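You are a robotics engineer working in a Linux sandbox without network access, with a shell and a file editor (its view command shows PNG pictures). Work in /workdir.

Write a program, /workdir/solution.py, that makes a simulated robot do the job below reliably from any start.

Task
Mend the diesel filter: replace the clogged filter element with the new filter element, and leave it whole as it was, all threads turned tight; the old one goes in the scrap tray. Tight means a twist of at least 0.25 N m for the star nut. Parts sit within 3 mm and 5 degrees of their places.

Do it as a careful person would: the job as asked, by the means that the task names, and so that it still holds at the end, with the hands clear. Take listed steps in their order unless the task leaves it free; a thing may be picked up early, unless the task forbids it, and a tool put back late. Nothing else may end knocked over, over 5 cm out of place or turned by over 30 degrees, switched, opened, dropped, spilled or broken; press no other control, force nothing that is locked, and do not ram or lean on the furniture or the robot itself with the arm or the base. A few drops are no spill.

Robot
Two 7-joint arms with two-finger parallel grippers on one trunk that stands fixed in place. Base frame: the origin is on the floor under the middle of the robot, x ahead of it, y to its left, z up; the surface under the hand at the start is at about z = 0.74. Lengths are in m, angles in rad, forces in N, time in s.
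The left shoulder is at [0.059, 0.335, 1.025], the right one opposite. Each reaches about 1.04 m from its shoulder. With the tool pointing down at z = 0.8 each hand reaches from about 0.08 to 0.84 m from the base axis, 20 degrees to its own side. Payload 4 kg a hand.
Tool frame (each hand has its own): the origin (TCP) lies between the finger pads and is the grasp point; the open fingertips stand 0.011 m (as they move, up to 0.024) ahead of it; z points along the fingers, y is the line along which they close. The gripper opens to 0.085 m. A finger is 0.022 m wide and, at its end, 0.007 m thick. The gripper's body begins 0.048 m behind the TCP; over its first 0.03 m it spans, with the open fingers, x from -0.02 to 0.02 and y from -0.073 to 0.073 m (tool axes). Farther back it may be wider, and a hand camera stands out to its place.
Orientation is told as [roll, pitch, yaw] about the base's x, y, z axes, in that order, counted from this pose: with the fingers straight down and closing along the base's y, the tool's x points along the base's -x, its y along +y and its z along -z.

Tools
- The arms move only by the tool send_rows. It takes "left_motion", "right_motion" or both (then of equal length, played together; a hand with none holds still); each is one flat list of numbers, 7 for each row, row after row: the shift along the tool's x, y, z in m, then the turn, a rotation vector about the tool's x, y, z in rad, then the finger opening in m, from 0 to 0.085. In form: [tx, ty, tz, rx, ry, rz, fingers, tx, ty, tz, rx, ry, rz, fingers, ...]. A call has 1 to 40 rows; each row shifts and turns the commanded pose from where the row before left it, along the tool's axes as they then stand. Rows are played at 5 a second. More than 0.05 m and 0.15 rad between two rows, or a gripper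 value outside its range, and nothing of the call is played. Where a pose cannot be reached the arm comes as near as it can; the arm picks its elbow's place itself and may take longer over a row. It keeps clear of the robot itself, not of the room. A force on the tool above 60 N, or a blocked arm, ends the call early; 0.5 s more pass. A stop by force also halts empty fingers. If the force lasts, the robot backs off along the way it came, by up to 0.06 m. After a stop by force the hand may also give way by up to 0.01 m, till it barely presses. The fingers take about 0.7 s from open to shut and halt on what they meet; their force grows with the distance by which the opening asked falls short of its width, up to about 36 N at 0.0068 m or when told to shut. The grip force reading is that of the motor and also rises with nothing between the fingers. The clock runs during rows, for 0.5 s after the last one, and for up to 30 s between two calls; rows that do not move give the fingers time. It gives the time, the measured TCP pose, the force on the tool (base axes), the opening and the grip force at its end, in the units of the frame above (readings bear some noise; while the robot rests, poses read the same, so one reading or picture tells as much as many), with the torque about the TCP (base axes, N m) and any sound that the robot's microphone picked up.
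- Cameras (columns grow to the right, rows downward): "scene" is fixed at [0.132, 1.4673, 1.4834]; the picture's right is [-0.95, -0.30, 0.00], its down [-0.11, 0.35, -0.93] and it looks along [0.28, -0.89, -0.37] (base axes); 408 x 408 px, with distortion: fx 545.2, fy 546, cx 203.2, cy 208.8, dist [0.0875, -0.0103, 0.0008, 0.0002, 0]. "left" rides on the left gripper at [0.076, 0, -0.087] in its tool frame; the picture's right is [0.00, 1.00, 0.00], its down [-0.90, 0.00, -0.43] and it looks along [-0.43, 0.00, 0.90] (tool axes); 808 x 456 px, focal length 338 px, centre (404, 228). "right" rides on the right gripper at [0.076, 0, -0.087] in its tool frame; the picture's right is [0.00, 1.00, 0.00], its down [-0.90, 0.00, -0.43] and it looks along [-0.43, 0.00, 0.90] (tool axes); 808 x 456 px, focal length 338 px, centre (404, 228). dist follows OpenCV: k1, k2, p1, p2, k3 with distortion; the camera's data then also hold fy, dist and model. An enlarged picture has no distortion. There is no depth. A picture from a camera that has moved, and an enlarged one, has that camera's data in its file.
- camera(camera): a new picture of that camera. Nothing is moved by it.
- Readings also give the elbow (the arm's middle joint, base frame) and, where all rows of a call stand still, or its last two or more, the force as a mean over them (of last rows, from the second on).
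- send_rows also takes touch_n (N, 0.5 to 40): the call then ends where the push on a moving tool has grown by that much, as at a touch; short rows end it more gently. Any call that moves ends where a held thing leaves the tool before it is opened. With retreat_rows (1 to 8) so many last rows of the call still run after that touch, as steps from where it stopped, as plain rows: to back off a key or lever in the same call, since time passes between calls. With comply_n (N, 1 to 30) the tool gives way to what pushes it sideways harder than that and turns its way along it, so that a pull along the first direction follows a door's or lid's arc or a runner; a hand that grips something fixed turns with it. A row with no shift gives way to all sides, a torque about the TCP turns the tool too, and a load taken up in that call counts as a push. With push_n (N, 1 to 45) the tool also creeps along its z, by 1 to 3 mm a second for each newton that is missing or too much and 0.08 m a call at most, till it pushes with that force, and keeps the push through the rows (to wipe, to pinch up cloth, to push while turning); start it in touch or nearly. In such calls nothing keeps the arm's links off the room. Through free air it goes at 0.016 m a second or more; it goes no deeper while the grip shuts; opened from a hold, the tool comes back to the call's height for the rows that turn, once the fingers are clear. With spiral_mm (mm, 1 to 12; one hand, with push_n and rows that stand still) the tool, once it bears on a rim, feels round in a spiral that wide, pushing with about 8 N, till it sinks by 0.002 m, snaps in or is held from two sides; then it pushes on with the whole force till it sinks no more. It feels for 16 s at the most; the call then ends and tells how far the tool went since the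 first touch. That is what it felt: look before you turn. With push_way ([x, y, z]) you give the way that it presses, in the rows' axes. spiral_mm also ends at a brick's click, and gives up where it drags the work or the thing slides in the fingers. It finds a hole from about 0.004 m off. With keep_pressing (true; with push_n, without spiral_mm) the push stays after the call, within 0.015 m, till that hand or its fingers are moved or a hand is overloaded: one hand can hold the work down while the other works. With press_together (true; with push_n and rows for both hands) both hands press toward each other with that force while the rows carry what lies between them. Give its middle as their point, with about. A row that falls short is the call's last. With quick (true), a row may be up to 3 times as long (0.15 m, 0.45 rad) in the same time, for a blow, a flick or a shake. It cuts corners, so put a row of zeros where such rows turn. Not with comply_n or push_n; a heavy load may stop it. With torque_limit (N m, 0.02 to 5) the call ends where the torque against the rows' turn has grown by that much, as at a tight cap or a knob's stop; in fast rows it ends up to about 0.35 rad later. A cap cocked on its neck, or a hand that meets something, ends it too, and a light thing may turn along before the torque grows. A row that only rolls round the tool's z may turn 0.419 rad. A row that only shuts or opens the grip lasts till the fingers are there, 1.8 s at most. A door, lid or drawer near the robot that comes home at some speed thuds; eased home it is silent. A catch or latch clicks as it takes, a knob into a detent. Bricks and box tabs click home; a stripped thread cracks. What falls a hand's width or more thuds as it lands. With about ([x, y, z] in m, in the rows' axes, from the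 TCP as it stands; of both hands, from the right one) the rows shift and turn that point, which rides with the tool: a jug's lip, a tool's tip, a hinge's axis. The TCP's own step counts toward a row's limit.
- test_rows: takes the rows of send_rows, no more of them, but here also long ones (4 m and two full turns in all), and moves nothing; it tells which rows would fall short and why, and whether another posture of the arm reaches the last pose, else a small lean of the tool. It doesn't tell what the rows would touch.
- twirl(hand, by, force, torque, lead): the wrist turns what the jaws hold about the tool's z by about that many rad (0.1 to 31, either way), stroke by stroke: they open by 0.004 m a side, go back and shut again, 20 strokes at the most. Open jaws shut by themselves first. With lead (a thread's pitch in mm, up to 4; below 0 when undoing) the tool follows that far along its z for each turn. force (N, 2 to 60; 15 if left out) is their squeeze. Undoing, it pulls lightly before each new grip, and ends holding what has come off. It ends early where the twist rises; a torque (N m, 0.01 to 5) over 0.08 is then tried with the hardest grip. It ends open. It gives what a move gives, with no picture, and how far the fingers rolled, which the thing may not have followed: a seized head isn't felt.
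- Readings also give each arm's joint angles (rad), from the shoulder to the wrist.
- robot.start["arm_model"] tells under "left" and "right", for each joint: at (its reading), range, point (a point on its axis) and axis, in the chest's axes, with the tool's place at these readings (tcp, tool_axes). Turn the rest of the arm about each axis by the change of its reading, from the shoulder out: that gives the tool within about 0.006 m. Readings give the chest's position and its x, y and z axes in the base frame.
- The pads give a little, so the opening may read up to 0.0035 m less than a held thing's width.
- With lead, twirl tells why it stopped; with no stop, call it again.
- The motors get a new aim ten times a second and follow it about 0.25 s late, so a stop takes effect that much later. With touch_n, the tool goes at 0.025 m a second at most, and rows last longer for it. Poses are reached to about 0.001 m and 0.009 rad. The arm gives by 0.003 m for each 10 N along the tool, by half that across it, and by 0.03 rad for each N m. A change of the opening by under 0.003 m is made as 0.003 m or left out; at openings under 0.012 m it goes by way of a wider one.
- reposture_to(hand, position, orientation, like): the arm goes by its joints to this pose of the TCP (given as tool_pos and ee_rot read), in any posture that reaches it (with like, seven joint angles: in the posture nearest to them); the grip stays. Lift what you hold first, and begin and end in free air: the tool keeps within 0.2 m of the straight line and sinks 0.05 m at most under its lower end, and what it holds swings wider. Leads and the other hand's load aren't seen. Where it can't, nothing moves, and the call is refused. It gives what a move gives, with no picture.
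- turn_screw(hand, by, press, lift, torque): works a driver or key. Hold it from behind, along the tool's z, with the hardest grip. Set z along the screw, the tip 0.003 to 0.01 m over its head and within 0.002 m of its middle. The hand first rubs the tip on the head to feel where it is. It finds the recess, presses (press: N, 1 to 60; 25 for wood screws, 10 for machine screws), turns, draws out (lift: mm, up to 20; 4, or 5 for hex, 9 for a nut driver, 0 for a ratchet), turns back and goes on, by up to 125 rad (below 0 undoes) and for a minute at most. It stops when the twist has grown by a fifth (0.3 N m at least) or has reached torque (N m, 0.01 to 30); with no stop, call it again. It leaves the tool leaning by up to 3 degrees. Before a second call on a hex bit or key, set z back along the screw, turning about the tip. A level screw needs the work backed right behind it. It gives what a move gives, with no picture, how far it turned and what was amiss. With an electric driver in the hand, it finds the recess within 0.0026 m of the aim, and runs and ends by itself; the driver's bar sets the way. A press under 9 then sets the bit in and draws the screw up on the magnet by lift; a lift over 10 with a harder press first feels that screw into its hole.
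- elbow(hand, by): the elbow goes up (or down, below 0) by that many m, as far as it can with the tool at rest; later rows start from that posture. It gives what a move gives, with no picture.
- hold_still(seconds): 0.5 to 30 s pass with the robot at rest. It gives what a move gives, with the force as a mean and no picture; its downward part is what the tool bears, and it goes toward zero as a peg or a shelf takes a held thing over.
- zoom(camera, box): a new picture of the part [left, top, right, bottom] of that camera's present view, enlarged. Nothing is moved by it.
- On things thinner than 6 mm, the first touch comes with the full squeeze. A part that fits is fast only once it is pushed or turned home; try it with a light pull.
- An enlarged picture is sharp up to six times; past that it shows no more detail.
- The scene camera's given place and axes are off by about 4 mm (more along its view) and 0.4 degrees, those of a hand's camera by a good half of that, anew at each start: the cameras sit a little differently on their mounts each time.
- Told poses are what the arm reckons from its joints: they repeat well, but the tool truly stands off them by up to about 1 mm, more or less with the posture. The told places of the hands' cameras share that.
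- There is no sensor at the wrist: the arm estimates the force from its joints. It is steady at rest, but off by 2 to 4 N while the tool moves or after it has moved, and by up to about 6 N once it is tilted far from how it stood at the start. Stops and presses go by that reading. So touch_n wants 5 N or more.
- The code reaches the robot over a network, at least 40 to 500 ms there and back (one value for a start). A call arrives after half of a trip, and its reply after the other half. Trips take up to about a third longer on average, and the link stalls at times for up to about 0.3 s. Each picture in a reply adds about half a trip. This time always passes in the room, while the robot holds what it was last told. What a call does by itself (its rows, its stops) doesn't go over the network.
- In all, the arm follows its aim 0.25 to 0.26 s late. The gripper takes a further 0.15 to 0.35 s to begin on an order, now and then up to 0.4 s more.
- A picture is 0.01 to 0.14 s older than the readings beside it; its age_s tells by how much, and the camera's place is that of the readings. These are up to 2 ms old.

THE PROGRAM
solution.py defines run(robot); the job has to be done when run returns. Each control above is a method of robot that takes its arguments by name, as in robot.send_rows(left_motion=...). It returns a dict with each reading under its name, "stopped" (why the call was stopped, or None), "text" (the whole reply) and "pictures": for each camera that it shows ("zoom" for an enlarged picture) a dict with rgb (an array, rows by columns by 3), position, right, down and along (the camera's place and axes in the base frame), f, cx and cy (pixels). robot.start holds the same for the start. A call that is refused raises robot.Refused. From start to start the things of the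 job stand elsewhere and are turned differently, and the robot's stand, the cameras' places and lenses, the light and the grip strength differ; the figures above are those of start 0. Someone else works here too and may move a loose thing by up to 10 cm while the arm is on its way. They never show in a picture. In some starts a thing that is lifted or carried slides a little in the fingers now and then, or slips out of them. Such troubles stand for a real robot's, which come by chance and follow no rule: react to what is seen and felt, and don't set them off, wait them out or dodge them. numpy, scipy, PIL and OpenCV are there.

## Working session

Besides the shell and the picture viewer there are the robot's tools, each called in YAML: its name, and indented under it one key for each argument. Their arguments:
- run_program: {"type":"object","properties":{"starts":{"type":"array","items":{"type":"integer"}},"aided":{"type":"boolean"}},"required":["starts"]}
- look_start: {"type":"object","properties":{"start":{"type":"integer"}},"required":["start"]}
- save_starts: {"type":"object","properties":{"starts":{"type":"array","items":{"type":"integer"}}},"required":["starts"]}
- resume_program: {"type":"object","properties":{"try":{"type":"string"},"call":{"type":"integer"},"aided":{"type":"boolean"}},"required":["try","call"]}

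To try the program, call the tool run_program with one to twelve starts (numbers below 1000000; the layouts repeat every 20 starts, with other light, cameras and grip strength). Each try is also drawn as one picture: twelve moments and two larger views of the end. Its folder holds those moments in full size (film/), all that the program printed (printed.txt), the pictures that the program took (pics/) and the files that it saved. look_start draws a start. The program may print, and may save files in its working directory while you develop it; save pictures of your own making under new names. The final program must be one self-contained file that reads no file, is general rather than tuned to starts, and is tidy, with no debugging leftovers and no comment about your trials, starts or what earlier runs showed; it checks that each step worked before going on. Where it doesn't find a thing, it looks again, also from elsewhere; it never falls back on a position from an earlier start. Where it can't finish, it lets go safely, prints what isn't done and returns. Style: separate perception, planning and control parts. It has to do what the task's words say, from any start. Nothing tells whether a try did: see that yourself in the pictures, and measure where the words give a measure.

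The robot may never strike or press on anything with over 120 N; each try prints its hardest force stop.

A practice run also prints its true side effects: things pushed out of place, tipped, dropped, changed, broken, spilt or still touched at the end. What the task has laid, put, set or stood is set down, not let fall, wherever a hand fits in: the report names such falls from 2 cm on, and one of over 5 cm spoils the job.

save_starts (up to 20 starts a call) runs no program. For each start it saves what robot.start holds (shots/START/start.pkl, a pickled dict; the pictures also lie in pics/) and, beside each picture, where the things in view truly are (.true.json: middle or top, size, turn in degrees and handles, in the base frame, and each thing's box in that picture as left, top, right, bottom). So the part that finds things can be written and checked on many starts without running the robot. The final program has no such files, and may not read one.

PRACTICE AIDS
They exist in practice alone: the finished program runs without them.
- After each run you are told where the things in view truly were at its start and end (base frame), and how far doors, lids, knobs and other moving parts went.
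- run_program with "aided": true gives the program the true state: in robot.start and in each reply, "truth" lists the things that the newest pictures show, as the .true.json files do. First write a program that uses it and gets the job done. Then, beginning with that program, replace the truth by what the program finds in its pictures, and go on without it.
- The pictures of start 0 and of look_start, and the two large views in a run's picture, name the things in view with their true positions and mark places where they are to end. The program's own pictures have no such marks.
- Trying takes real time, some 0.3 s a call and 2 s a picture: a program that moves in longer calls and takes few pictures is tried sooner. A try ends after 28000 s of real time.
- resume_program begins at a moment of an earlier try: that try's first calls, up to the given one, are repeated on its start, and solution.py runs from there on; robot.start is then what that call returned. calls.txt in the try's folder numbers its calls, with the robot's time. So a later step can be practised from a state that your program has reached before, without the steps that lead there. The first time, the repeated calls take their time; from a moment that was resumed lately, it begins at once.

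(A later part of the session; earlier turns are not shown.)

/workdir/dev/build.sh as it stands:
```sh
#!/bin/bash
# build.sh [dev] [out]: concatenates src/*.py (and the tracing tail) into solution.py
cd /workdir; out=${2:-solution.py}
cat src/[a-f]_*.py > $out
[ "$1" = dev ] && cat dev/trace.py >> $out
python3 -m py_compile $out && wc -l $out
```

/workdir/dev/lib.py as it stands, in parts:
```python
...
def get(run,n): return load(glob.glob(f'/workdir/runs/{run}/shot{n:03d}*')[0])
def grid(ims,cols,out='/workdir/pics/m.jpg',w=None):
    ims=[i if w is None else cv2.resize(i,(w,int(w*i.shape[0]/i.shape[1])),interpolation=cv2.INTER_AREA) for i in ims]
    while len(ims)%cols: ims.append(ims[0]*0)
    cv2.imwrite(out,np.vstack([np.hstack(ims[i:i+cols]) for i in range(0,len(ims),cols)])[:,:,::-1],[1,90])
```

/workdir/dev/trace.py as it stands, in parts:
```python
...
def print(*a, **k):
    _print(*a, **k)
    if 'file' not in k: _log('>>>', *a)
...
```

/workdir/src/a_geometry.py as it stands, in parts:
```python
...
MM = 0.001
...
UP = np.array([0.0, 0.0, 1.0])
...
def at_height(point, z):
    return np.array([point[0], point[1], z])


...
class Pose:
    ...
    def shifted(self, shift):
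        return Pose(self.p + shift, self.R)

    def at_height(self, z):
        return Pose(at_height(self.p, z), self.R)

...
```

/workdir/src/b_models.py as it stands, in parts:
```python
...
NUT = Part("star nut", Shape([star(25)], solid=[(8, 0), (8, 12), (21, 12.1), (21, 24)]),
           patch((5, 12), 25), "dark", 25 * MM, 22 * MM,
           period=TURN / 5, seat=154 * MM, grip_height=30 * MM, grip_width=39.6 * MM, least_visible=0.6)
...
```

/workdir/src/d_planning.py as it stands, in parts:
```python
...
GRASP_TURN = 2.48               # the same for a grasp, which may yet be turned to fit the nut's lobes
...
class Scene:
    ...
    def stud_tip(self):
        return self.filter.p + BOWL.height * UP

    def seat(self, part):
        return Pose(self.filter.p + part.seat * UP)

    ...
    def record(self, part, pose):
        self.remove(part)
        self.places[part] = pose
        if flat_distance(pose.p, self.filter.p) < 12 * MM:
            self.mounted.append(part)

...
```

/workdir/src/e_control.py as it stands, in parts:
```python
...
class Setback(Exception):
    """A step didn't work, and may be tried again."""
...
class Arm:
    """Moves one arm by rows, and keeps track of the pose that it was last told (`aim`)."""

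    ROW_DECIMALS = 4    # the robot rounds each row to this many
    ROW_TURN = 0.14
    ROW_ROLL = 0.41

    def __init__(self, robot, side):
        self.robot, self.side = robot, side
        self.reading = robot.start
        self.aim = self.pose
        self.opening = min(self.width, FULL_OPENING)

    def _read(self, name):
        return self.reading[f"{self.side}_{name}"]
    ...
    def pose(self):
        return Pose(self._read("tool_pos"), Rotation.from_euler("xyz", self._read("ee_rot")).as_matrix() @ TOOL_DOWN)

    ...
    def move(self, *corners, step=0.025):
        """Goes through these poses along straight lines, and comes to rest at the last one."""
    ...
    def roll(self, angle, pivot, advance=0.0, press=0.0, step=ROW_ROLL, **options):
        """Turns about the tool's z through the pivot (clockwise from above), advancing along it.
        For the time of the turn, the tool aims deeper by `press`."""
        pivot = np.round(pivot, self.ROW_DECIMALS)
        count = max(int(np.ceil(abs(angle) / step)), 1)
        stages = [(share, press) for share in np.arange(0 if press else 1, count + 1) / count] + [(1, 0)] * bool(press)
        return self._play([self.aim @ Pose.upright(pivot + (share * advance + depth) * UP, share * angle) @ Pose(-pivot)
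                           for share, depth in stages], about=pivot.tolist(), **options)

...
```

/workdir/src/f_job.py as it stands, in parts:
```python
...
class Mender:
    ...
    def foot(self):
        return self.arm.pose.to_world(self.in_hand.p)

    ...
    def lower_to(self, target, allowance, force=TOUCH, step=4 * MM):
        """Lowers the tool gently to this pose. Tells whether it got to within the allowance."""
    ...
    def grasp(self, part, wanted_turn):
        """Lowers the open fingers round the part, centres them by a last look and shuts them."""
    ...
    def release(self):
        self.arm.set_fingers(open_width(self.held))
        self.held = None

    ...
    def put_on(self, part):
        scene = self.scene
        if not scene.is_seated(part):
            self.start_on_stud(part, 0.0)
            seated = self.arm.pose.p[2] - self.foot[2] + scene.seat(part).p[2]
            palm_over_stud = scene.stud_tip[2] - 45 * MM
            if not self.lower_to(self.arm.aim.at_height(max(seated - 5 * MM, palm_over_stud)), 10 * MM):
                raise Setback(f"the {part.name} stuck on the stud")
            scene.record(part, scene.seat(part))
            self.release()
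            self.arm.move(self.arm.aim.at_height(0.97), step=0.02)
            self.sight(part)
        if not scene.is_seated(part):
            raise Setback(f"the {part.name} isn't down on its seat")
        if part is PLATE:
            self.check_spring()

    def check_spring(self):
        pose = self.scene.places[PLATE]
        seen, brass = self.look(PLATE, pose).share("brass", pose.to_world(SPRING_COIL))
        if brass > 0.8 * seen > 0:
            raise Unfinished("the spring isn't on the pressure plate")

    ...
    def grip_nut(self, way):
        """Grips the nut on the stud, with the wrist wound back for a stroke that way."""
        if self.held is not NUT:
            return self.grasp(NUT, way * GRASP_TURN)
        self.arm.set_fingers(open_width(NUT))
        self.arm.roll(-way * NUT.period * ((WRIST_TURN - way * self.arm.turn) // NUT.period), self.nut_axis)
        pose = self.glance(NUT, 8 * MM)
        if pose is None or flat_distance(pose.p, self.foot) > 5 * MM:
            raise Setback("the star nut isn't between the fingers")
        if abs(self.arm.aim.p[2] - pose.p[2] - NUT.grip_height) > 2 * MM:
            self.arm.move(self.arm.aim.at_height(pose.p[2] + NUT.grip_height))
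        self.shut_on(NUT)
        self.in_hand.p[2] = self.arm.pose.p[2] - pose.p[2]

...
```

```bash
cd /workdir && cat dev/lib.py dev/ds.py dev/sh.py dev/lg.sh dev/mockall.sh; cat dev/mock.py
```

```text
import sys,glob,pickle,cv2,numpy as np
sys.path.insert(0,'/workdir/dev')
from sh import load
def use(g,*names):
    for n in names: exec(compile(open(glob.glob(f'/workdir/src/{n}_*.py')[0]).read(),n,'exec'),g)
def T(p,n):
    for t in p['truth'] or []:
        if t['name']==n: return t
def get(run,n): return load(glob.glob(f'/workdir/runs/{run}/shot{n:03d}*')[0])
def grid(ims,cols,out='/workdir/pics/m.jpg',w=None):
    ims=[i if w is None else cv2.resize(i,(w,int(w*i.shape[0]/i.shape[1])),interpolation=cv2.INTER_AREA) for i in ims]
    while len(ims)%cols: ims.append(ims[0]*0)
    cv2.imwrite(out,np.vstack([np.hstack(ims[i:i+cols]) for i in range(0,len(ims),cols)])[:,:,::-1],[1,90])
# dataset helpers: truth poses of parts in stored shots, calibrated mounts
from lib import *
import os,json
use(globals(),'a','b','c')
TN={'filter dome':DOME,'star nut':NUT,'diesel filter bowl':BOWL,'pressure plate':PLATE,'clogged filter element':OLD_ELEMENT,'new filter element':NEW_ELEMENT,'filter job board':BOARD,'filter scrap':TRAY}
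def truth(ts):
    out={}
    for t in ts or []:
        P=TN.get(t['name'])
        if P is None: continue
        yaw=np.radians(t['yaw']+(90 if P in(BOWL,BOARD,TRAY) else 0))
        out[P]=(Pose.upright(np.array(t['top'])-[0,0,.004] if P is TRAY else at_height(t['centre'],t['foot_top_z'][0]),yaw),t.get('tilt',0))
    return out
def mk(p,mount=np.zeros(6)): return View(p,Pose(p['tcp'],p['R']),p['width'],mount)
def draw(p,v,bodies,screens=(),txt=''):
    im=p['rgb'].copy(); cs,_=cv2.findContours(v.clear,cv2.RETR_LIST,cv2.CHAIN_APPROX_SIMPLE); cv2.drawContours(im,cs,-1,(0,255,255),1)
    for i,b in enumerate(bodies):
        pts,nm,f,off,con=match_edges(b,v,[*screens,*bodies[:i],*bodies[i+1:]],MM)
        for u,o,c in zip(v.project(b.pose.to_world(pts)),off,con):
            cv2.circle(im,(int(u[0]*16),int(u[1]*16)),20,(0,0,255) if abs(o)<1 and c>.05 else (255,0,255),-1,cv2.LINE_AA,4)
    cv2.putText(im,txt,(4,20),0,.7,(255,255,0),2)
    return im
RUNS=sorted(r for r in os.listdir('/workdir/runs') if r[:3] in('009','010','011'))
def shots(run): return [load(f) for f in sorted(glob.glob(f'/workdir/runs/{run}/shot*.pkl'))]
def start(n):
    s=pickle.load(open(f'/workdir/shots/{n}/start.pkl','rb')); p=dict(s['pictures']['left'])
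    p.update(tcp=s['left_tool_pos'],R=Rotation.from_euler('xyz',s['left_ee_rot']).as_matrix()@TOOL_DOWN,width=s['left_width'],cam='left',tag='start',file=str(n),truth=sum([json.load(open(f))['things'] for f in glob.glob(f'/workdir/shots/{n}/pics/*.true.json')],[]))
    return p
MOUNTS=pickle.load(open('/workdir/dev/mounts.pkl','rb'))
if __name__=='__main__':
    for run in RUNS:
        ps=[p for p in shots(run) if p['tag']=='calib']; vs=[mk(p) for p in ps]; t={}
        for p in ps: t.update(truth(p['truth']))
        B=[Body(P.shape,t[P][0],(.005,.005,.0005,0,0,.05 if P.period else 0)) for P in (BOWL,DOME,NUT)]
        fit(B,vs,reaches=np.array([6,4,3,2,1,.6])*MM,mount_slack=(.003,)*3+(.004,)*3); MOUNTS[run]=vs[0].mount
        print(run,len(ps),np.round(vs[0].mount*1e3,1),[np.round((b.pose.p-t[P][0].p)*1e3,1).tolist() for b,P in zip(B,(BOWL,DOME,NUT))],[round(min(float(support(b,v,[o for o in B if o is not b])[0]) for v in vs),2) for b in B])
    pickle.dump(MOUNTS,open('/workdir/dev/mounts.pkl','wb'))
import pickle,glob,sys,cv2,numpy as np
def load(f):
    p=pickle.load(open(f,'rb')); p['rgb']=cv2.imdecode(np.frombuffer(p['png'],np.uint8),1); p['file']=f; return p
def tile(ims,out,cols=3,w=606):
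    ims=[cv2.resize(i,(w,int(w*456/808)),interpolation=cv2.INTER_AREA) for i in ims]
    while len(ims)%cols: ims.append(ims[0]*0)
    cv2.imwrite(out,np.vstack([np.hstack(ims[i:i+cols]) for i in range(0,len(ims),cols)])[:,:,::-1],[cv2.IMWRITE_JPEG_QUALITY,90])
def label(im,t): im=im.copy(); cv2.putText(im,t,(4,20),0,0.7,(255,255,0),2); return im
if __name__=='__main__':
    run=sys.argv[1]; fs=[glob.glob(f'runs/{run}/shot{int(n):03d}*')[0] for n in sys.argv[4:]]
    tile([label(load(f)['rgb'],f.split('shot')[1][:-4]) for f in fs],'pics/m.jpg',int(sys.argv[2]),int(sys.argv[3]))
#!/bin/bash
# lg.sh RUN from to : compact log between call numbers
awk -v a=$2 -v b=$3 '/^[0-9]+ /{n=$1} n>=a && n<=b' /workdir/runs/$1/log.txt | sed -E 's#/look/look##; s#^([0-9]+ t[0-9]+)/[0-9]+#\1#; s#[a-z_/]*/([a-z_]+/[a-z_]+/[a-z_]+)#\1#; s#0\.([0-9]{3,4})#.\1#g; s#stopped in row ([0-9]+) \(left hand\): #STOP\1 #; s#the force on the tool changed by as much as was asked#touch#; s#\(the readings are from after the stop\)##; s# r (-?\.00[0-9] ){2}# r #; s#^ +#  #' | cut -c1-${4:-190}
#!/bin/bash
# mockall.sh [opts]: all 20 layouts; prints only what is not plain success
cd /workdir; (python3 dev/mock.py "$@" 0 1 2 3 4 5 6 7 8 9 > /tmp/a.txt 2>&1 & python3 dev/mock.py "$@" 10 11 12 13 14 15 16 17 18 19 > /tmp/b.txt 2>&1; wait)
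cat /tmp/a.txt /tmp/b.txt | tr '\n' ' ' | sed -E 's/(D=[0-9.]+\.\.[0-9.]+)/\1/g; s/ ([0-9]{1,2} (The|Trying|Stopped|Traceback))/\n\1/g' | sed 's/The filter is mended. *//; s/Trying again: /T:/g' | cut -c1-330; echo
# kinematic mock with a fake Finder (real one on the start picture). usage: mock.py [slip=p] [mover=p] [seed=n] starts...
import pickle,json,glob,sys,os,numpy as np,time
_S=f'/tmp/sol{os.getpid()}.py'; os.system(f'/workdir/dev/build.sh dev {_S} >/dev/null')
exec(compile(open(_S).read(),_S,'exec')); os.remove(_S)
_SAVE=False
OPT={k:float(v) for k,v in (a.split('=') for a in sys.argv[1:] if '=' in a)}
PARTS={p.name:p for p in (BOARD,TRAY,BOWL,OLD_ELEMENT,NEW_ELEMENT,PLATE,DOME,NUT)}
class World:
    class Refused(Exception): pass
    def __init__(s,n):
        s.rng=np.random.default_rng(n+1000*int(OPT.get('seed',0)))
        s.start=pickle.load(open(f'/workdir/shots/{n%20}/start.pkl','rb')); s.d=dict(s.start); s.d.pop('pictures')
        s.P={}
        for f in glob.glob(f'/workdir/shots/{n%20}/pics/*.true.json'):
            for t in json.load(open(f))['things']:
                if t['name'] in _NAMES:
                    P=PARTS[_NAMES[t['name']]]
                    s.P[P]=Pose.upright(np.array(t['top'])-[0,0,.004] if P is TRAY else at_height(t['centre'],t['foot_top_z'][0]),np.radians(t['yaw']+(90 if P in(BOWL,BOARD,TRAY) else 0)))
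        f=at_height(s.P[DOME].p,.752); s.P[BOWL]=Pose(f); s.P[BOARD]=Pose(f+[.07,0,-.012])
        for P in (OLD_ELEMENT,PLATE,DOME,NUT): s.P[P]=Pose(f+P.seat*UP,s.P[P].R if P in s.P else np.eye(3))
        s.tool={h:Pose(s.d[h+'_tool_pos'],Rotation.from_euler('xyz',s.d[h+'_ee_rot']).as_matrix()@TOOL_DOWN) for h in('left','right')}
        s.j7={h:s.d[h+'_joint angles'][-1] for h in s.tool}; s.w=.085; s.asked=.085; s.held=None; s.thread=-0.3; s.t=0; s.engaged=True
        p=s.start['pictures']['left']; s.cam=s.tool['left'].inverse()@Pose(p['position'],np.column_stack([p[k] for k in('right','down','along')]))
        s.warn=set(); s.moved=False; s.maxD=0; s.minD=9
    def on_stud(s,P): return flat_distance(s.P[P].p,s.P[BOWL].p)<(1.4*MM if P is s.held else 3*MM) and s.P[P].p[2]+P.mouth<s.P[BOWL].p[2]+.165
    def floor(s,P,pose):
        f=s.P[BOWL].p; d=flat_distance(pose.p,f)
        if d<1.4*MM or (d<4*MM and pose.p[2]+P.mouth<f[2]+.162): return f[2]+P.seat+(NUT_TRAVEL if P is NUT else 0)
        if d<P.radius: return f[2]+.165-P.mouth
        if np.all(abs(s.P[TRAY].to_local(pose.p)[:2])<[.06,.07]): return .756
        return .752 if np.all(abs(s.P[BOARD].to_local(pose.p)[:2])<[.16,.4]) else .74
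    def drop(s,why):
        P=s.held; s.held=None; pose=s.P[P]
        if P is NUT and s.engaged: return
        z=s.floor(P,pose)
        if pose.p[2]-z>.02: s.warn.add(f'{why} {P.name} fell {pose.p[2]-z:.3f}')
        s.P[P]=Pose.upright(at_height(s.P[BOWL].p if flat_distance(pose.p,s.P[BOWL].p)<4*MM else pose.p,z),pose.yaw)
    def fingers(s,w):
        T=s.tool['left']; s.asked=w
        if s.held and w>s.held.grip_width: s.drop('released')
        if not s.held:
            s.w=w
            for P in (NUT,DOME,PLATE,OLD_ELEMENT,NEW_ELEMENT):
                if w<P.grip_width and np.linalg.norm(s.P[P].p+P.grip_height*UP-T.p)<.008:
                    s.held=P; s.w=P.grip_width; s.inh=T.inverse()@s.P[P]; s.z0=T.p[2]
                    if not s.on_stud(P): s.inh=pose_in_hand(P,s.P[P],T)
                    s.slip=s.rng.uniform(.003,.03) if s.rng.random()<OPT.get('slip',0) else 9
                    break
    def twist(s): return .12+(max(0,-s.thread)*1.4 if s.engaged and s.held is NUT else 0)
    def reply(s,stopped=None,text=''):
        d=dict(s.d,stopped=stopped,text=text or stopped or '',time=s.t,left_width=round(s.w,4),left_moment=[0,0,round(s.twist()+s.rng.normal(0,.1),2)])
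        for h,T in s.tool.items():
            d[h+'_tool_pos']=list(T.p.round(4)); d[h+'_ee_rot']=list(Rotation.from_matrix(T.R@TOOL_DOWN).as_euler('xyz').round(3)); d[h+'_joint angles']=[0]*6+[round(s.j7[h],3)]
        return d
    def hold_still(s,seconds): s.t+=seconds; return s.reply()
    def send_rows(s,**k):
        h='left' if 'left_motion' in k else 'right'; sg=1 if h=='left' else -1
        m=np.reshape(k[h+'_motion'],(-1,7)); assert 1<=len(m)<=40; piv=np.array(k.get('about',[0,0,0.])); s.t+=.8; tw0=s.twist()
        if h=='left' and not s.moved and s.rng.random()<OPT.get('mover',0):
            c=[P for P in (NEW_ELEMENT,NUT,DOME,PLATE) if P is not s.held and flat_distance(s.P[P].p,s.P[BOWL].p)>.05]; P=c and c[s.rng.integers(len(c))]
            if c and s.tool[h].p[2]>.93:
                q=s.P[P].shifted(at_height(s.rng.uniform(-.07,.07,2),0))
                if flat_distance(q.p,s.P[BOWL].p)>.14 and all(flat_distance(q.p,s.P[o].p)>.09 for o in c if o is not P):
                    s.P[P]=Pose(at_height(q.p,s.floor(P,q)),q.R); s.moved=True; _log('*** moved',P.name,s.P[P].p)
        for r in m:
            assert np.linalg.norm(r[:3])<=.05 and (np.linalg.norm(r[3:6])<=.15 or (abs(r[5])<=.419 and not r[3:5].any() and np.linalg.norm(r[:3])<.0003)) and 0<=r[6]<=.085,r
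            s.t+=max(.2,np.linalg.norm(r[:3])/.025*('touch_n' in k),abs(r[5])/1.15)
            n=int(max(np.linalg.norm(r[:3])/.0005*('touch_n' in k),1))
            for _ in range(n):
                T0=s.tool[h]; T=T0@Pose(piv+r[:3]/n,rotation(r[3:6]/n))@Pose(-piv)
                dy=nearest_angle(T.yaw-T0.yaw,0); D=np.linalg.norm(T.p-.31*T.R[:,2]-SHOULDERS[h]); j=s.j7[h]+sg*(heading(T.p,h)-heading(T0.p,h)-dy)
                if h=='left': s.maxD=max(s.maxD,D); s.minD=min(s.minD,D)
                if D>.73 or D<.28 or abs(j)>max(3.07,abs(s.j7[h])+.02): s.warn.add(f'reach {_stack()} D={D:.3f} j7={j:.2f}'); return s.reply(text='out of reach')
                P=s.held if h=='left' else None; hit=False
                if P is NUT and s.engaged:
                    s.thread+=dy; z=s.P[BOWL].p[2]+NUT.seat+max(s.thread,0)*NUT_PITCH/TURN
                    s.P[P]=Pose.upright(at_height(s.P[BOWL].p,z),(T@s.inh).yaw); hit=abs((T@s.inh).p[2]-z)>1.7*MM
                    if s.thread>6*TURN: s.engaged=False
                    if s.twist()>1.3: s.warn.add('overtight')
                    if s.twist()-tw0>k.get('torque_limit',9): s.tool[h]=T; s.j7[h]=j; return s.reply('the torque grew by the amount asked')
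                elif P:
                    pose=T@s.inh; z=s.floor(P,s.P[P]); hit=pose.p[2]<z-.0005 and T.p[2]<T0.p[2]
                    if P is NUT and dy<0 and s.on_stud(P) and pose.p[2]<z+.0003: s.engaged=True; s.thread=6*TURN
                    if not hit: s.P[P]=pose
                    if flat_distance(pose.p,s.P[BOWL].p)>.005 and flat_distance(pose.p,s.P[BOWL].p)<P.radius+.004 and pose.p[2]<s.P[BOWL].p[2]+.16: s.warn.add(f'{P.name} hits stud {_stack()}')
                    if T.p[2]-s.z0>s.slip: s.drop('slip'); s.w=0; _log('*** slip'); s.tool[h]=T; s.j7[h]=j; return s.reply('the held thing left the tool')
                if h=='left':
                    for Q in (NEW_ELEMENT,OLD_ELEMENT,NUT,DOME,PLATE):
                        q=s.P[Q].p
                        if Q is not P and flat_distance(q,T.p)>.06 and hand_clearance(T,s.w,np.array([[*q[:2],Q.radius,q[2]+Q.height]]))<0: s.warn.add(f'hand near {Q.name} {_stack()}')
                if hit and 'touch_n' in k: return s.reply('the force on the tool changed by as much as was asked')
                s.tool[h]=T; s.j7[h]=j
            if h=='left' and r[6]!=s.asked: s.fingers(r[6]); s.t+=1
        if 'spiral_mm' in k:
            sh=at_height(s.P[BOWL].p-s.P[s.held].p,-.003)
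            if np.linalg.norm(sh[:2])<.004: s.tool[h]=s.tool[h].shifted(sh); s.P[s.held]=s.tool[h]@s.inh
        return s.reply()
    def camera(s,camera,box=None):
        c=s.tool['left']@s.cam; f,cx,cy=338,404,228; s.t+=.3
        if box: assert 0<=box[0]<box[2]<=808 and 0<=box[1]<box[3]<=456,box; k=808/(box[2]-box[0]); f,cx,cy=f*k,(cx-box[0])*k,(cy-box[1])*k
        return dict(s.reply(),pictures={'zoom' if box else camera:dict(rgb=np.zeros((456,808,3),np.uint8),position=c.p,right=c.R[:,0],down=c.R[:,1],along=c.R[:,2],f=f,cx=cx,cy=cy)})
    zoom=camera
def fake(v): return v.rgb[200,400].sum()==0
def vis(self,part,pose):
    pts=facing_edges(Body(part.shape,pose),self.view)[0]; return in_sight(pts,self.view,self.screens).mean()
_loc=Finder._candidates; _merit=Finder.merit; _share=Finder.share; _fit=fit
def cands(self,part,guess,radius,spread,count):
    if not fake(self.view): yield from _loc(self,part,guess,radius,spread,count); return
    t=W.P[PARTS[part.name]]
    if flat_distance(t.p,guess.p)<radius+.002 and abs(t.p[2]-guess.p[2])<.007:
        t=t.shifted(W.rng.normal(0,OPT.get('noise',.0004),3))
        yield Pose(t.p,rotation((nearest_angle(t.yaw,guess.yaw,part.period)-t.yaw)*UP)@t.R if part.period else guess.R)
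def merit(self,part,pose):
    if not fake(self.view): return _merit(self,part,pose)
    v=vis(self,part,pose)
    if v<part.least_visible+.1: _log('      (visible',part.name,round(v,2),')')
    return v*(v>part.least_visible)
def share(self,colour,points):
    if not fake(self.view): return _share(self,colour,points)
    seen=_share(self,colour,points)[0]; return seen,seen*(colour in('wood','blue'))
def fit(bodies,views,*a,**k):
    if not fake(views[0]): _fit(bodies,views,*a,**k)
Finder._candidates=cands; Finder.merit=merit; Finder.share=share
_adapt=Palette.adapt; Palette.adapt=lambda s,v,b: None if fake(v) else _adapt(s,v,b)
Eye.calibrate=lambda s,*a: W.P[BOWL]
for n in [int(a) for a in sys.argv[1:] if '=' not in a]:
    os.makedirs(f'/tmp/m/{n}',exist_ok=True); os.chdir(f'/tmp/m/{n}'); W=World(n); t=time.time(); _print(n,end=' ')
    run(W); f=W.P[BOWL].p
    ok=all(np.linalg.norm(W.P[P].p-f-P.seat*UP)<.002 for P in (NEW_ELEMENT,PLATE,DOME,NUT)) and abs(W.P[OLD_ELEMENT].p[2]-.756)<1e-3
    _print(f'   ok={ok} twist={-W.thread*1.4:.2f} sim={W.t:.0f} calls={_N} cpu={time.time()-t:.0f} D={W.minD:.3f}..{W.maxD:.3f}',*W.warn)
```

```bash
cd /workdir && cp -r src dev/old2 && python3 - <<'E'
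import re
def sub(f,a,b):
    s=open(f).read(); assert s.count(a)==1,(f,a,s.count(a)); open(f,'w').write(s.replace(a,b))
sub('src/e_control.py','''        count = max(int(np.ceil(abs(angle) / step)), 1)
''','''        step = min(step, max(self.ROW_SWAY / max(np.linalg.norm(pivot), MM), self.ROW_TURN))
        count = max(int(np.ceil(abs(angle) / step)), 1)
''')
sub('src/e_control.py','''    ROW_ROLL = 0.41
''','''    ROW_ROLL = 0.41     # allowed for a plain roll, in which the TCP sways by no more than ROW_SWAY
    ROW_SWAY = 1.2 * MM
''')
sub('src/f_job.py','''        if self.held is not NUT:
            return self.grasp(NUT, way * GRASP_TURN)
''','''        if self.held is NUT and abs(self.in_hand.p[0]) > 2.5 * MM:
            self.release()
        if self.held is not NUT:
            return self.grasp(NUT, way * GRASP_TURN)
''')
sub('src/f_job.py','''            seated = self.arm.pose.p[2] - self.foot[2] + scene.seat(part).p[2]
            palm_over_stud = scene.stud_tip[2] - 45 * MM
            if not self.lower_to(self.arm.aim.at_height(max(seated - 5 * MM, palm_over_stud)), 10 * MM):
                raise Setback(f"the {part.name} stuck on the stud")
            scene.record(part, scene.seat(part))
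''','''            self.lower_to_seat(part)
            scene.record(part, scene.seat(part))
''')
sub('src/f_job.py','''    def check_spring(self):
''','''    def lower_to_seat(self, part):
        """Takes the part down the stud. One that lands on a rim is eased, to centre itself when let go."""
        seated = self.arm.pose.p[2] - self.foot[2] + self.scene.seat(part).p[2]
        palm_over_stud = self.scene.stud_tip[2] - 45 * MM
        if not self.lower_to(self.arm.aim.at_height(max(seated - 5 * MM, palm_over_stud)), 18 * MM, step=3 * MM):
            raise Setback(f"the {part.name} stuck on the stud")
        if self.arm.pose.p[2] > max(seated, palm_over_stud) + 4 * MM:
            self.arm.move(self.arm.aim.shifted(2 * MM * UP))

    def check_spring(self):
''')
E
dev/build.sh dev; cat dev/e8.py | head -70; for r in 014 015 016 017; do ls runs/${r}_start18 | tr '\n' ' '; echo; done
```

```text
1571 solution.py
# drop experiment; resume from 012_start18 call 131
import os
def job(robot):
    rng=np.random.default_rng(int.from_bytes(os.urandom(4),'little'))
    A=Arm(robot,'left'); A.w=.085; A.grip(.085)
    F=np.array([.585,.07,0])
    spots={'pressure plate':(.326,-.07,.763),'star nut':(.366,.069,.770),'filter dome':(.427,.229,.838),'new filter element':(.589,.23,.837)}
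    names=list(spots); rng.shuffle(names)
    ends={n:(.585+r*np.cos(a),.07+r*np.sin(a)) for n,r,a in zip(names,rng.uniform(.03,.16,4),rng.uniform(1.2,3.6,4))}
    for n in names:
        s=np.array(spots[n]); yaw=A.az(s)+np.pi
        A.go([s[0],s[1],1.0],yaw,0,w=.08); shot(A,'pre')
        c=TR[n]
        if c[2]>3 or np.linalg.norm(np.array(c[0][:2])-s[:2])>.03: continue
        s[:2]=c[0][:2]
        if n=='star nut': yaw=np.radians(c[1]+72-90); yaw+=np.round((A.az(s)+np.pi-yaw)/(np.pi/5))*np.pi/5
        A.go(s+[0,0,.04],yaw,0); A.go(s,step=.01); A.grip(0.)
        h=.175; d=np.array([*ends[n],0])-F; d/=np.linalg.norm(d)
        e=np.array([*ends[n],s[2]+h+.01])
        if n=='new filter element' or n=='filter dome': pass
        A.go(s+[0,0,h+.01]); A.go(e-.05*d)
        v=rng.choice([.01,.025,.025])
        rows=A.rows(A.p+4*v*d,None,None,0.,step=v*1.001)
        for r in rows[1:]: r[6]=.085
        A.send(rows+[[0]*6+[.085]]*8,'drop'); log('DROP',n,h,v,e.round(3))
        A.go([A.p[0],A.p[1],1.03]); shot(A,'after')
    for p,t in (((.45,.1),-1.5),((.45,.1),1.5),((.45,.33),0),((.42,-.1),0),((.6,.25),1.5)):
        A.go([*p,1.03],A.az(p)+np.pi+t,0); shot(A,'tour')
    for n in names+['filter spring']:
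        c=np.array(TR[n][0]); log('END',n,TR[n])
        if c[2]<.7 or not .3<np.hypot(c[0]-.059,c[1]-.335)<.68: continue
        z=.93 if np.linalg.norm((c-F)[:2])>.16 else .97
        A.go([A.p[0],A.p[1],1.0]); A.go([c[0],c[1],1.0],A.az(c)+np.pi+rng.uniform(-2,2),0); A.go([c[0],c[1],z]); shot(A,'near'); shot(A,'nearz',box=[222,40,586,245])
calls.txt film.png log.txt printed.txt shot001_pre.pkl shot002_after.pkl shot003_pre.pkl shot004_after.pkl shot005_pre.pkl shot006_after.pkl shot007_pre.pkl shot008_after.pkl shot009_tour.pkl shot010_tour.pkl shot011_tour.pkl shot012_tour.pkl shot013_tour.pkl shot014_near.pkl shot015_nearz.pkl shot016_near.pkl shot017_nearz.pkl shot018_near.pkl shot019_nearz.pkl shot020_near.pkl shot021_nearz.pkl solution.py 
calls.txt film.png log.txt printed.txt shot001_pre.pkl shot002_after.pkl shot003_pre.pkl shot004_after.pkl shot005_pre.pkl shot006_after.pkl shot007_pre.pkl shot008_after.pkl shot009_tour.pkl shot010_tour.pkl shot011_tour.pkl shot012_tour.pkl shot013_tour.pkl shot014_near.pkl shot015_nearz.pkl shot016_near.pkl shot017_nearz.pkl shot018_near.pkl shot019_nearz.pkl solution.py 
calls.txt film.png log.txt printed.txt shot001_pre.pkl shot002_after.pkl shot003_pre.pkl shot004_after.pkl shot005_pre.pkl shot006_after.pkl shot007_pre.pkl shot008_after.pkl shot009_tour.pkl shot010_tour.pkl shot011_tour.pkl shot012_tour.pkl shot013_tour.pkl shot014_near.pkl shot015_nearz.pkl shot016_near.pkl shot017_nearz.pkl shot018_near.pkl shot019_nearz.pkl shot020_near.pkl shot021_nearz.pkl shot022_near.pkl shot023_nearz.pkl solution.py 
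calls.txt film.png log.txt printed.txt shot001_pre.pkl shot002_after.pkl shot003_pre.pkl shot004_after.pkl shot005_pre.pkl shot006_after.pkl shot007_pre.pkl shot008_after.pkl shot009_tour.pkl shot010_tour.pkl shot011_tour.pkl shot012_tour.pkl shot013_tour.pkl shot014_near.pkl shot015_nearz.pkl shot016_near.pkl shot017_nearz.pkl shot018_near.pkl shot019_nearz.pkl shot020_near.pkl shot021_nearz.pkl solution.py 
```

```bash
cd /workdir && grep -h END runs/01[4-7]_start18/log.txt | cut -c1-150; python3 - <<'E'
import sys; sys.path.insert(0,'dev')
from lib import *
ims=[]
for r,ns in (('014',(15,17,19,21)),('015',(15,17,19)),('016',(15,17,19,21,23)),('017',(15,17,19,21))):
    for n in ns:
        p=get(r+'_start18',n); im=p['rgb'][:,150:660].copy(); cv2.putText(im,f'{r} {n}',(4,24),0,.9,(255,255,0),2); ims.append(im)
grid(ims,4,w=440)
print(get('016_start18',15)['truth'])
E
```

```text
END new filter element ([0.593, 0.371, 0.78], -148.0, 90, [0.741, 0.819])
END pressure plate ([0.429, -0.082, 0.746], -119.0, 0, [0.74, 0.753])
END star nut ([0.577, 0.199, 0.764], -58.0, 180, [0.752, 0.777])
END filter dome ([0.184, 0.148, 0.762], -74.0, 46, [0.691, 0.833])
END filter spring ([0.429, -0.081, 0.757], -119.0, 0, [0.744, 0.77])
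END filter dome ([0.327, 0.253, 0.777], -168.0, 97, [0.716, 0.837])
END new filter element ([0.534, 0.124, 0.804], 159.0, 0, [0.764, 0.844])
END pressure plate ([0.46, 0.067, 0.746], -145.0, 180, [0.74, 0.753])
END star nut ([0.479, 0.117, 0.759], -32.0, 159, [0.738, 0.781])
END filter spring ([0.165, -0.058, 0.057], -140.0, 90, [0.043, 0.071])
END new filter element ([0.52, 0.251, 0.78], 2.0, 90, [0.741, 0.82])
END pressure plate ([0.448, 0.031, 0.746], -17.0, 180, [0.74, 0.753])
END star nut ([0.515, 0.187, 0.767], -144.0, 52, [0.737, 0.797])
END filter dome ([0.64, 0.353, 0.789], 149.0, 97, [0.726, 0.851])
END filter spring ([0.287, 0.066, 0.752], 3.0, 90, [0.735, 0.768])
END filter dome ([0.8, 0.212, 0.785], -92.0, 89, [0.728, 0.843])
END new filter element ([0.431, 0.074, 0.78], -114.0, 0, [0.74, 0.82])
END pressure plate ([0.463, 0.004, 0.746], -132.0, 0, [0.74, 0.753])
END star nut ([0.414, 0.218, 0.752], -170.0, 180, [0.74, 0.765])
END filter spring ([0.433, 0.032, 0.751], 110.0, 90, [0.737, 0.765])
[{'name': 'new filter element', 'centre': [0.52, 0.251, 0.78], 'size': [0.056, 0.056, 0.08], 'yaw': 2.0, 'tilt': 90, 'foot_top_z': [0.741, 0.82]}, {'name': 'pressure plate', 'centre': [0.448, 0.031, 0.746], 'size': [0.048, 0.048, 0.013], 'yaw': -17.0, 'tilt': 180, 'foot_top_z': [0.74, 0.753]}, {'name': 'filter spring', 'centre': [0.287, 0.066, 0.752], 'size': [0.023, 0.023, 0.026], 'yaw': 3.0, 'tilt': 90, 'foot_top_z': [0.735, 0.768]}, {'name': 'filter dome', 'centre': [0.64, 0.353, 0.789], 'size': [0.082, 0.082, 0.085], 'yaw': 149.0, 'tilt': 97, 'foot_top_z': [0.726, 0.851]}, {'name': 'star nut', 'centre': [0.515, 0.187, 0.767], 'size': [0.04, 0.042, 0.025], 'yaw': -144.0, 'tilt': 52, 'foot_top_z': [0.737, 0.797]}, {'name': 'clogged filter element', 'centre': [0.585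, 0.07, 0.818], 'size': [0.056, 0.056, 0.08], 'yaw': -90.0, 'tilt': 0, 'foot_top_z': [0.778, 0.858]}, {'name': 'filter scrap', 'top': [0.585, -0.195, 0.756], 'size': [0.144, 0.124], 'yaw': -90.0}, {'name': 'diesel filter bowl', 'centre': [0.585, 0.07, 0.834], 'size': [0.17, 0.12, 0.165], 'yaw': -90.0, 'tilt': 0, 'foot_top_z': [0.752, 0.917]}, {'name': 'filter job board', 'centre': [0.655, 0.07, 0.746], 'size': [0.8, 0.32, 0.012], 'yaw': -90.0, 'tilt': 0, 'foot_top_z': [0.74, 0.752]}]
```

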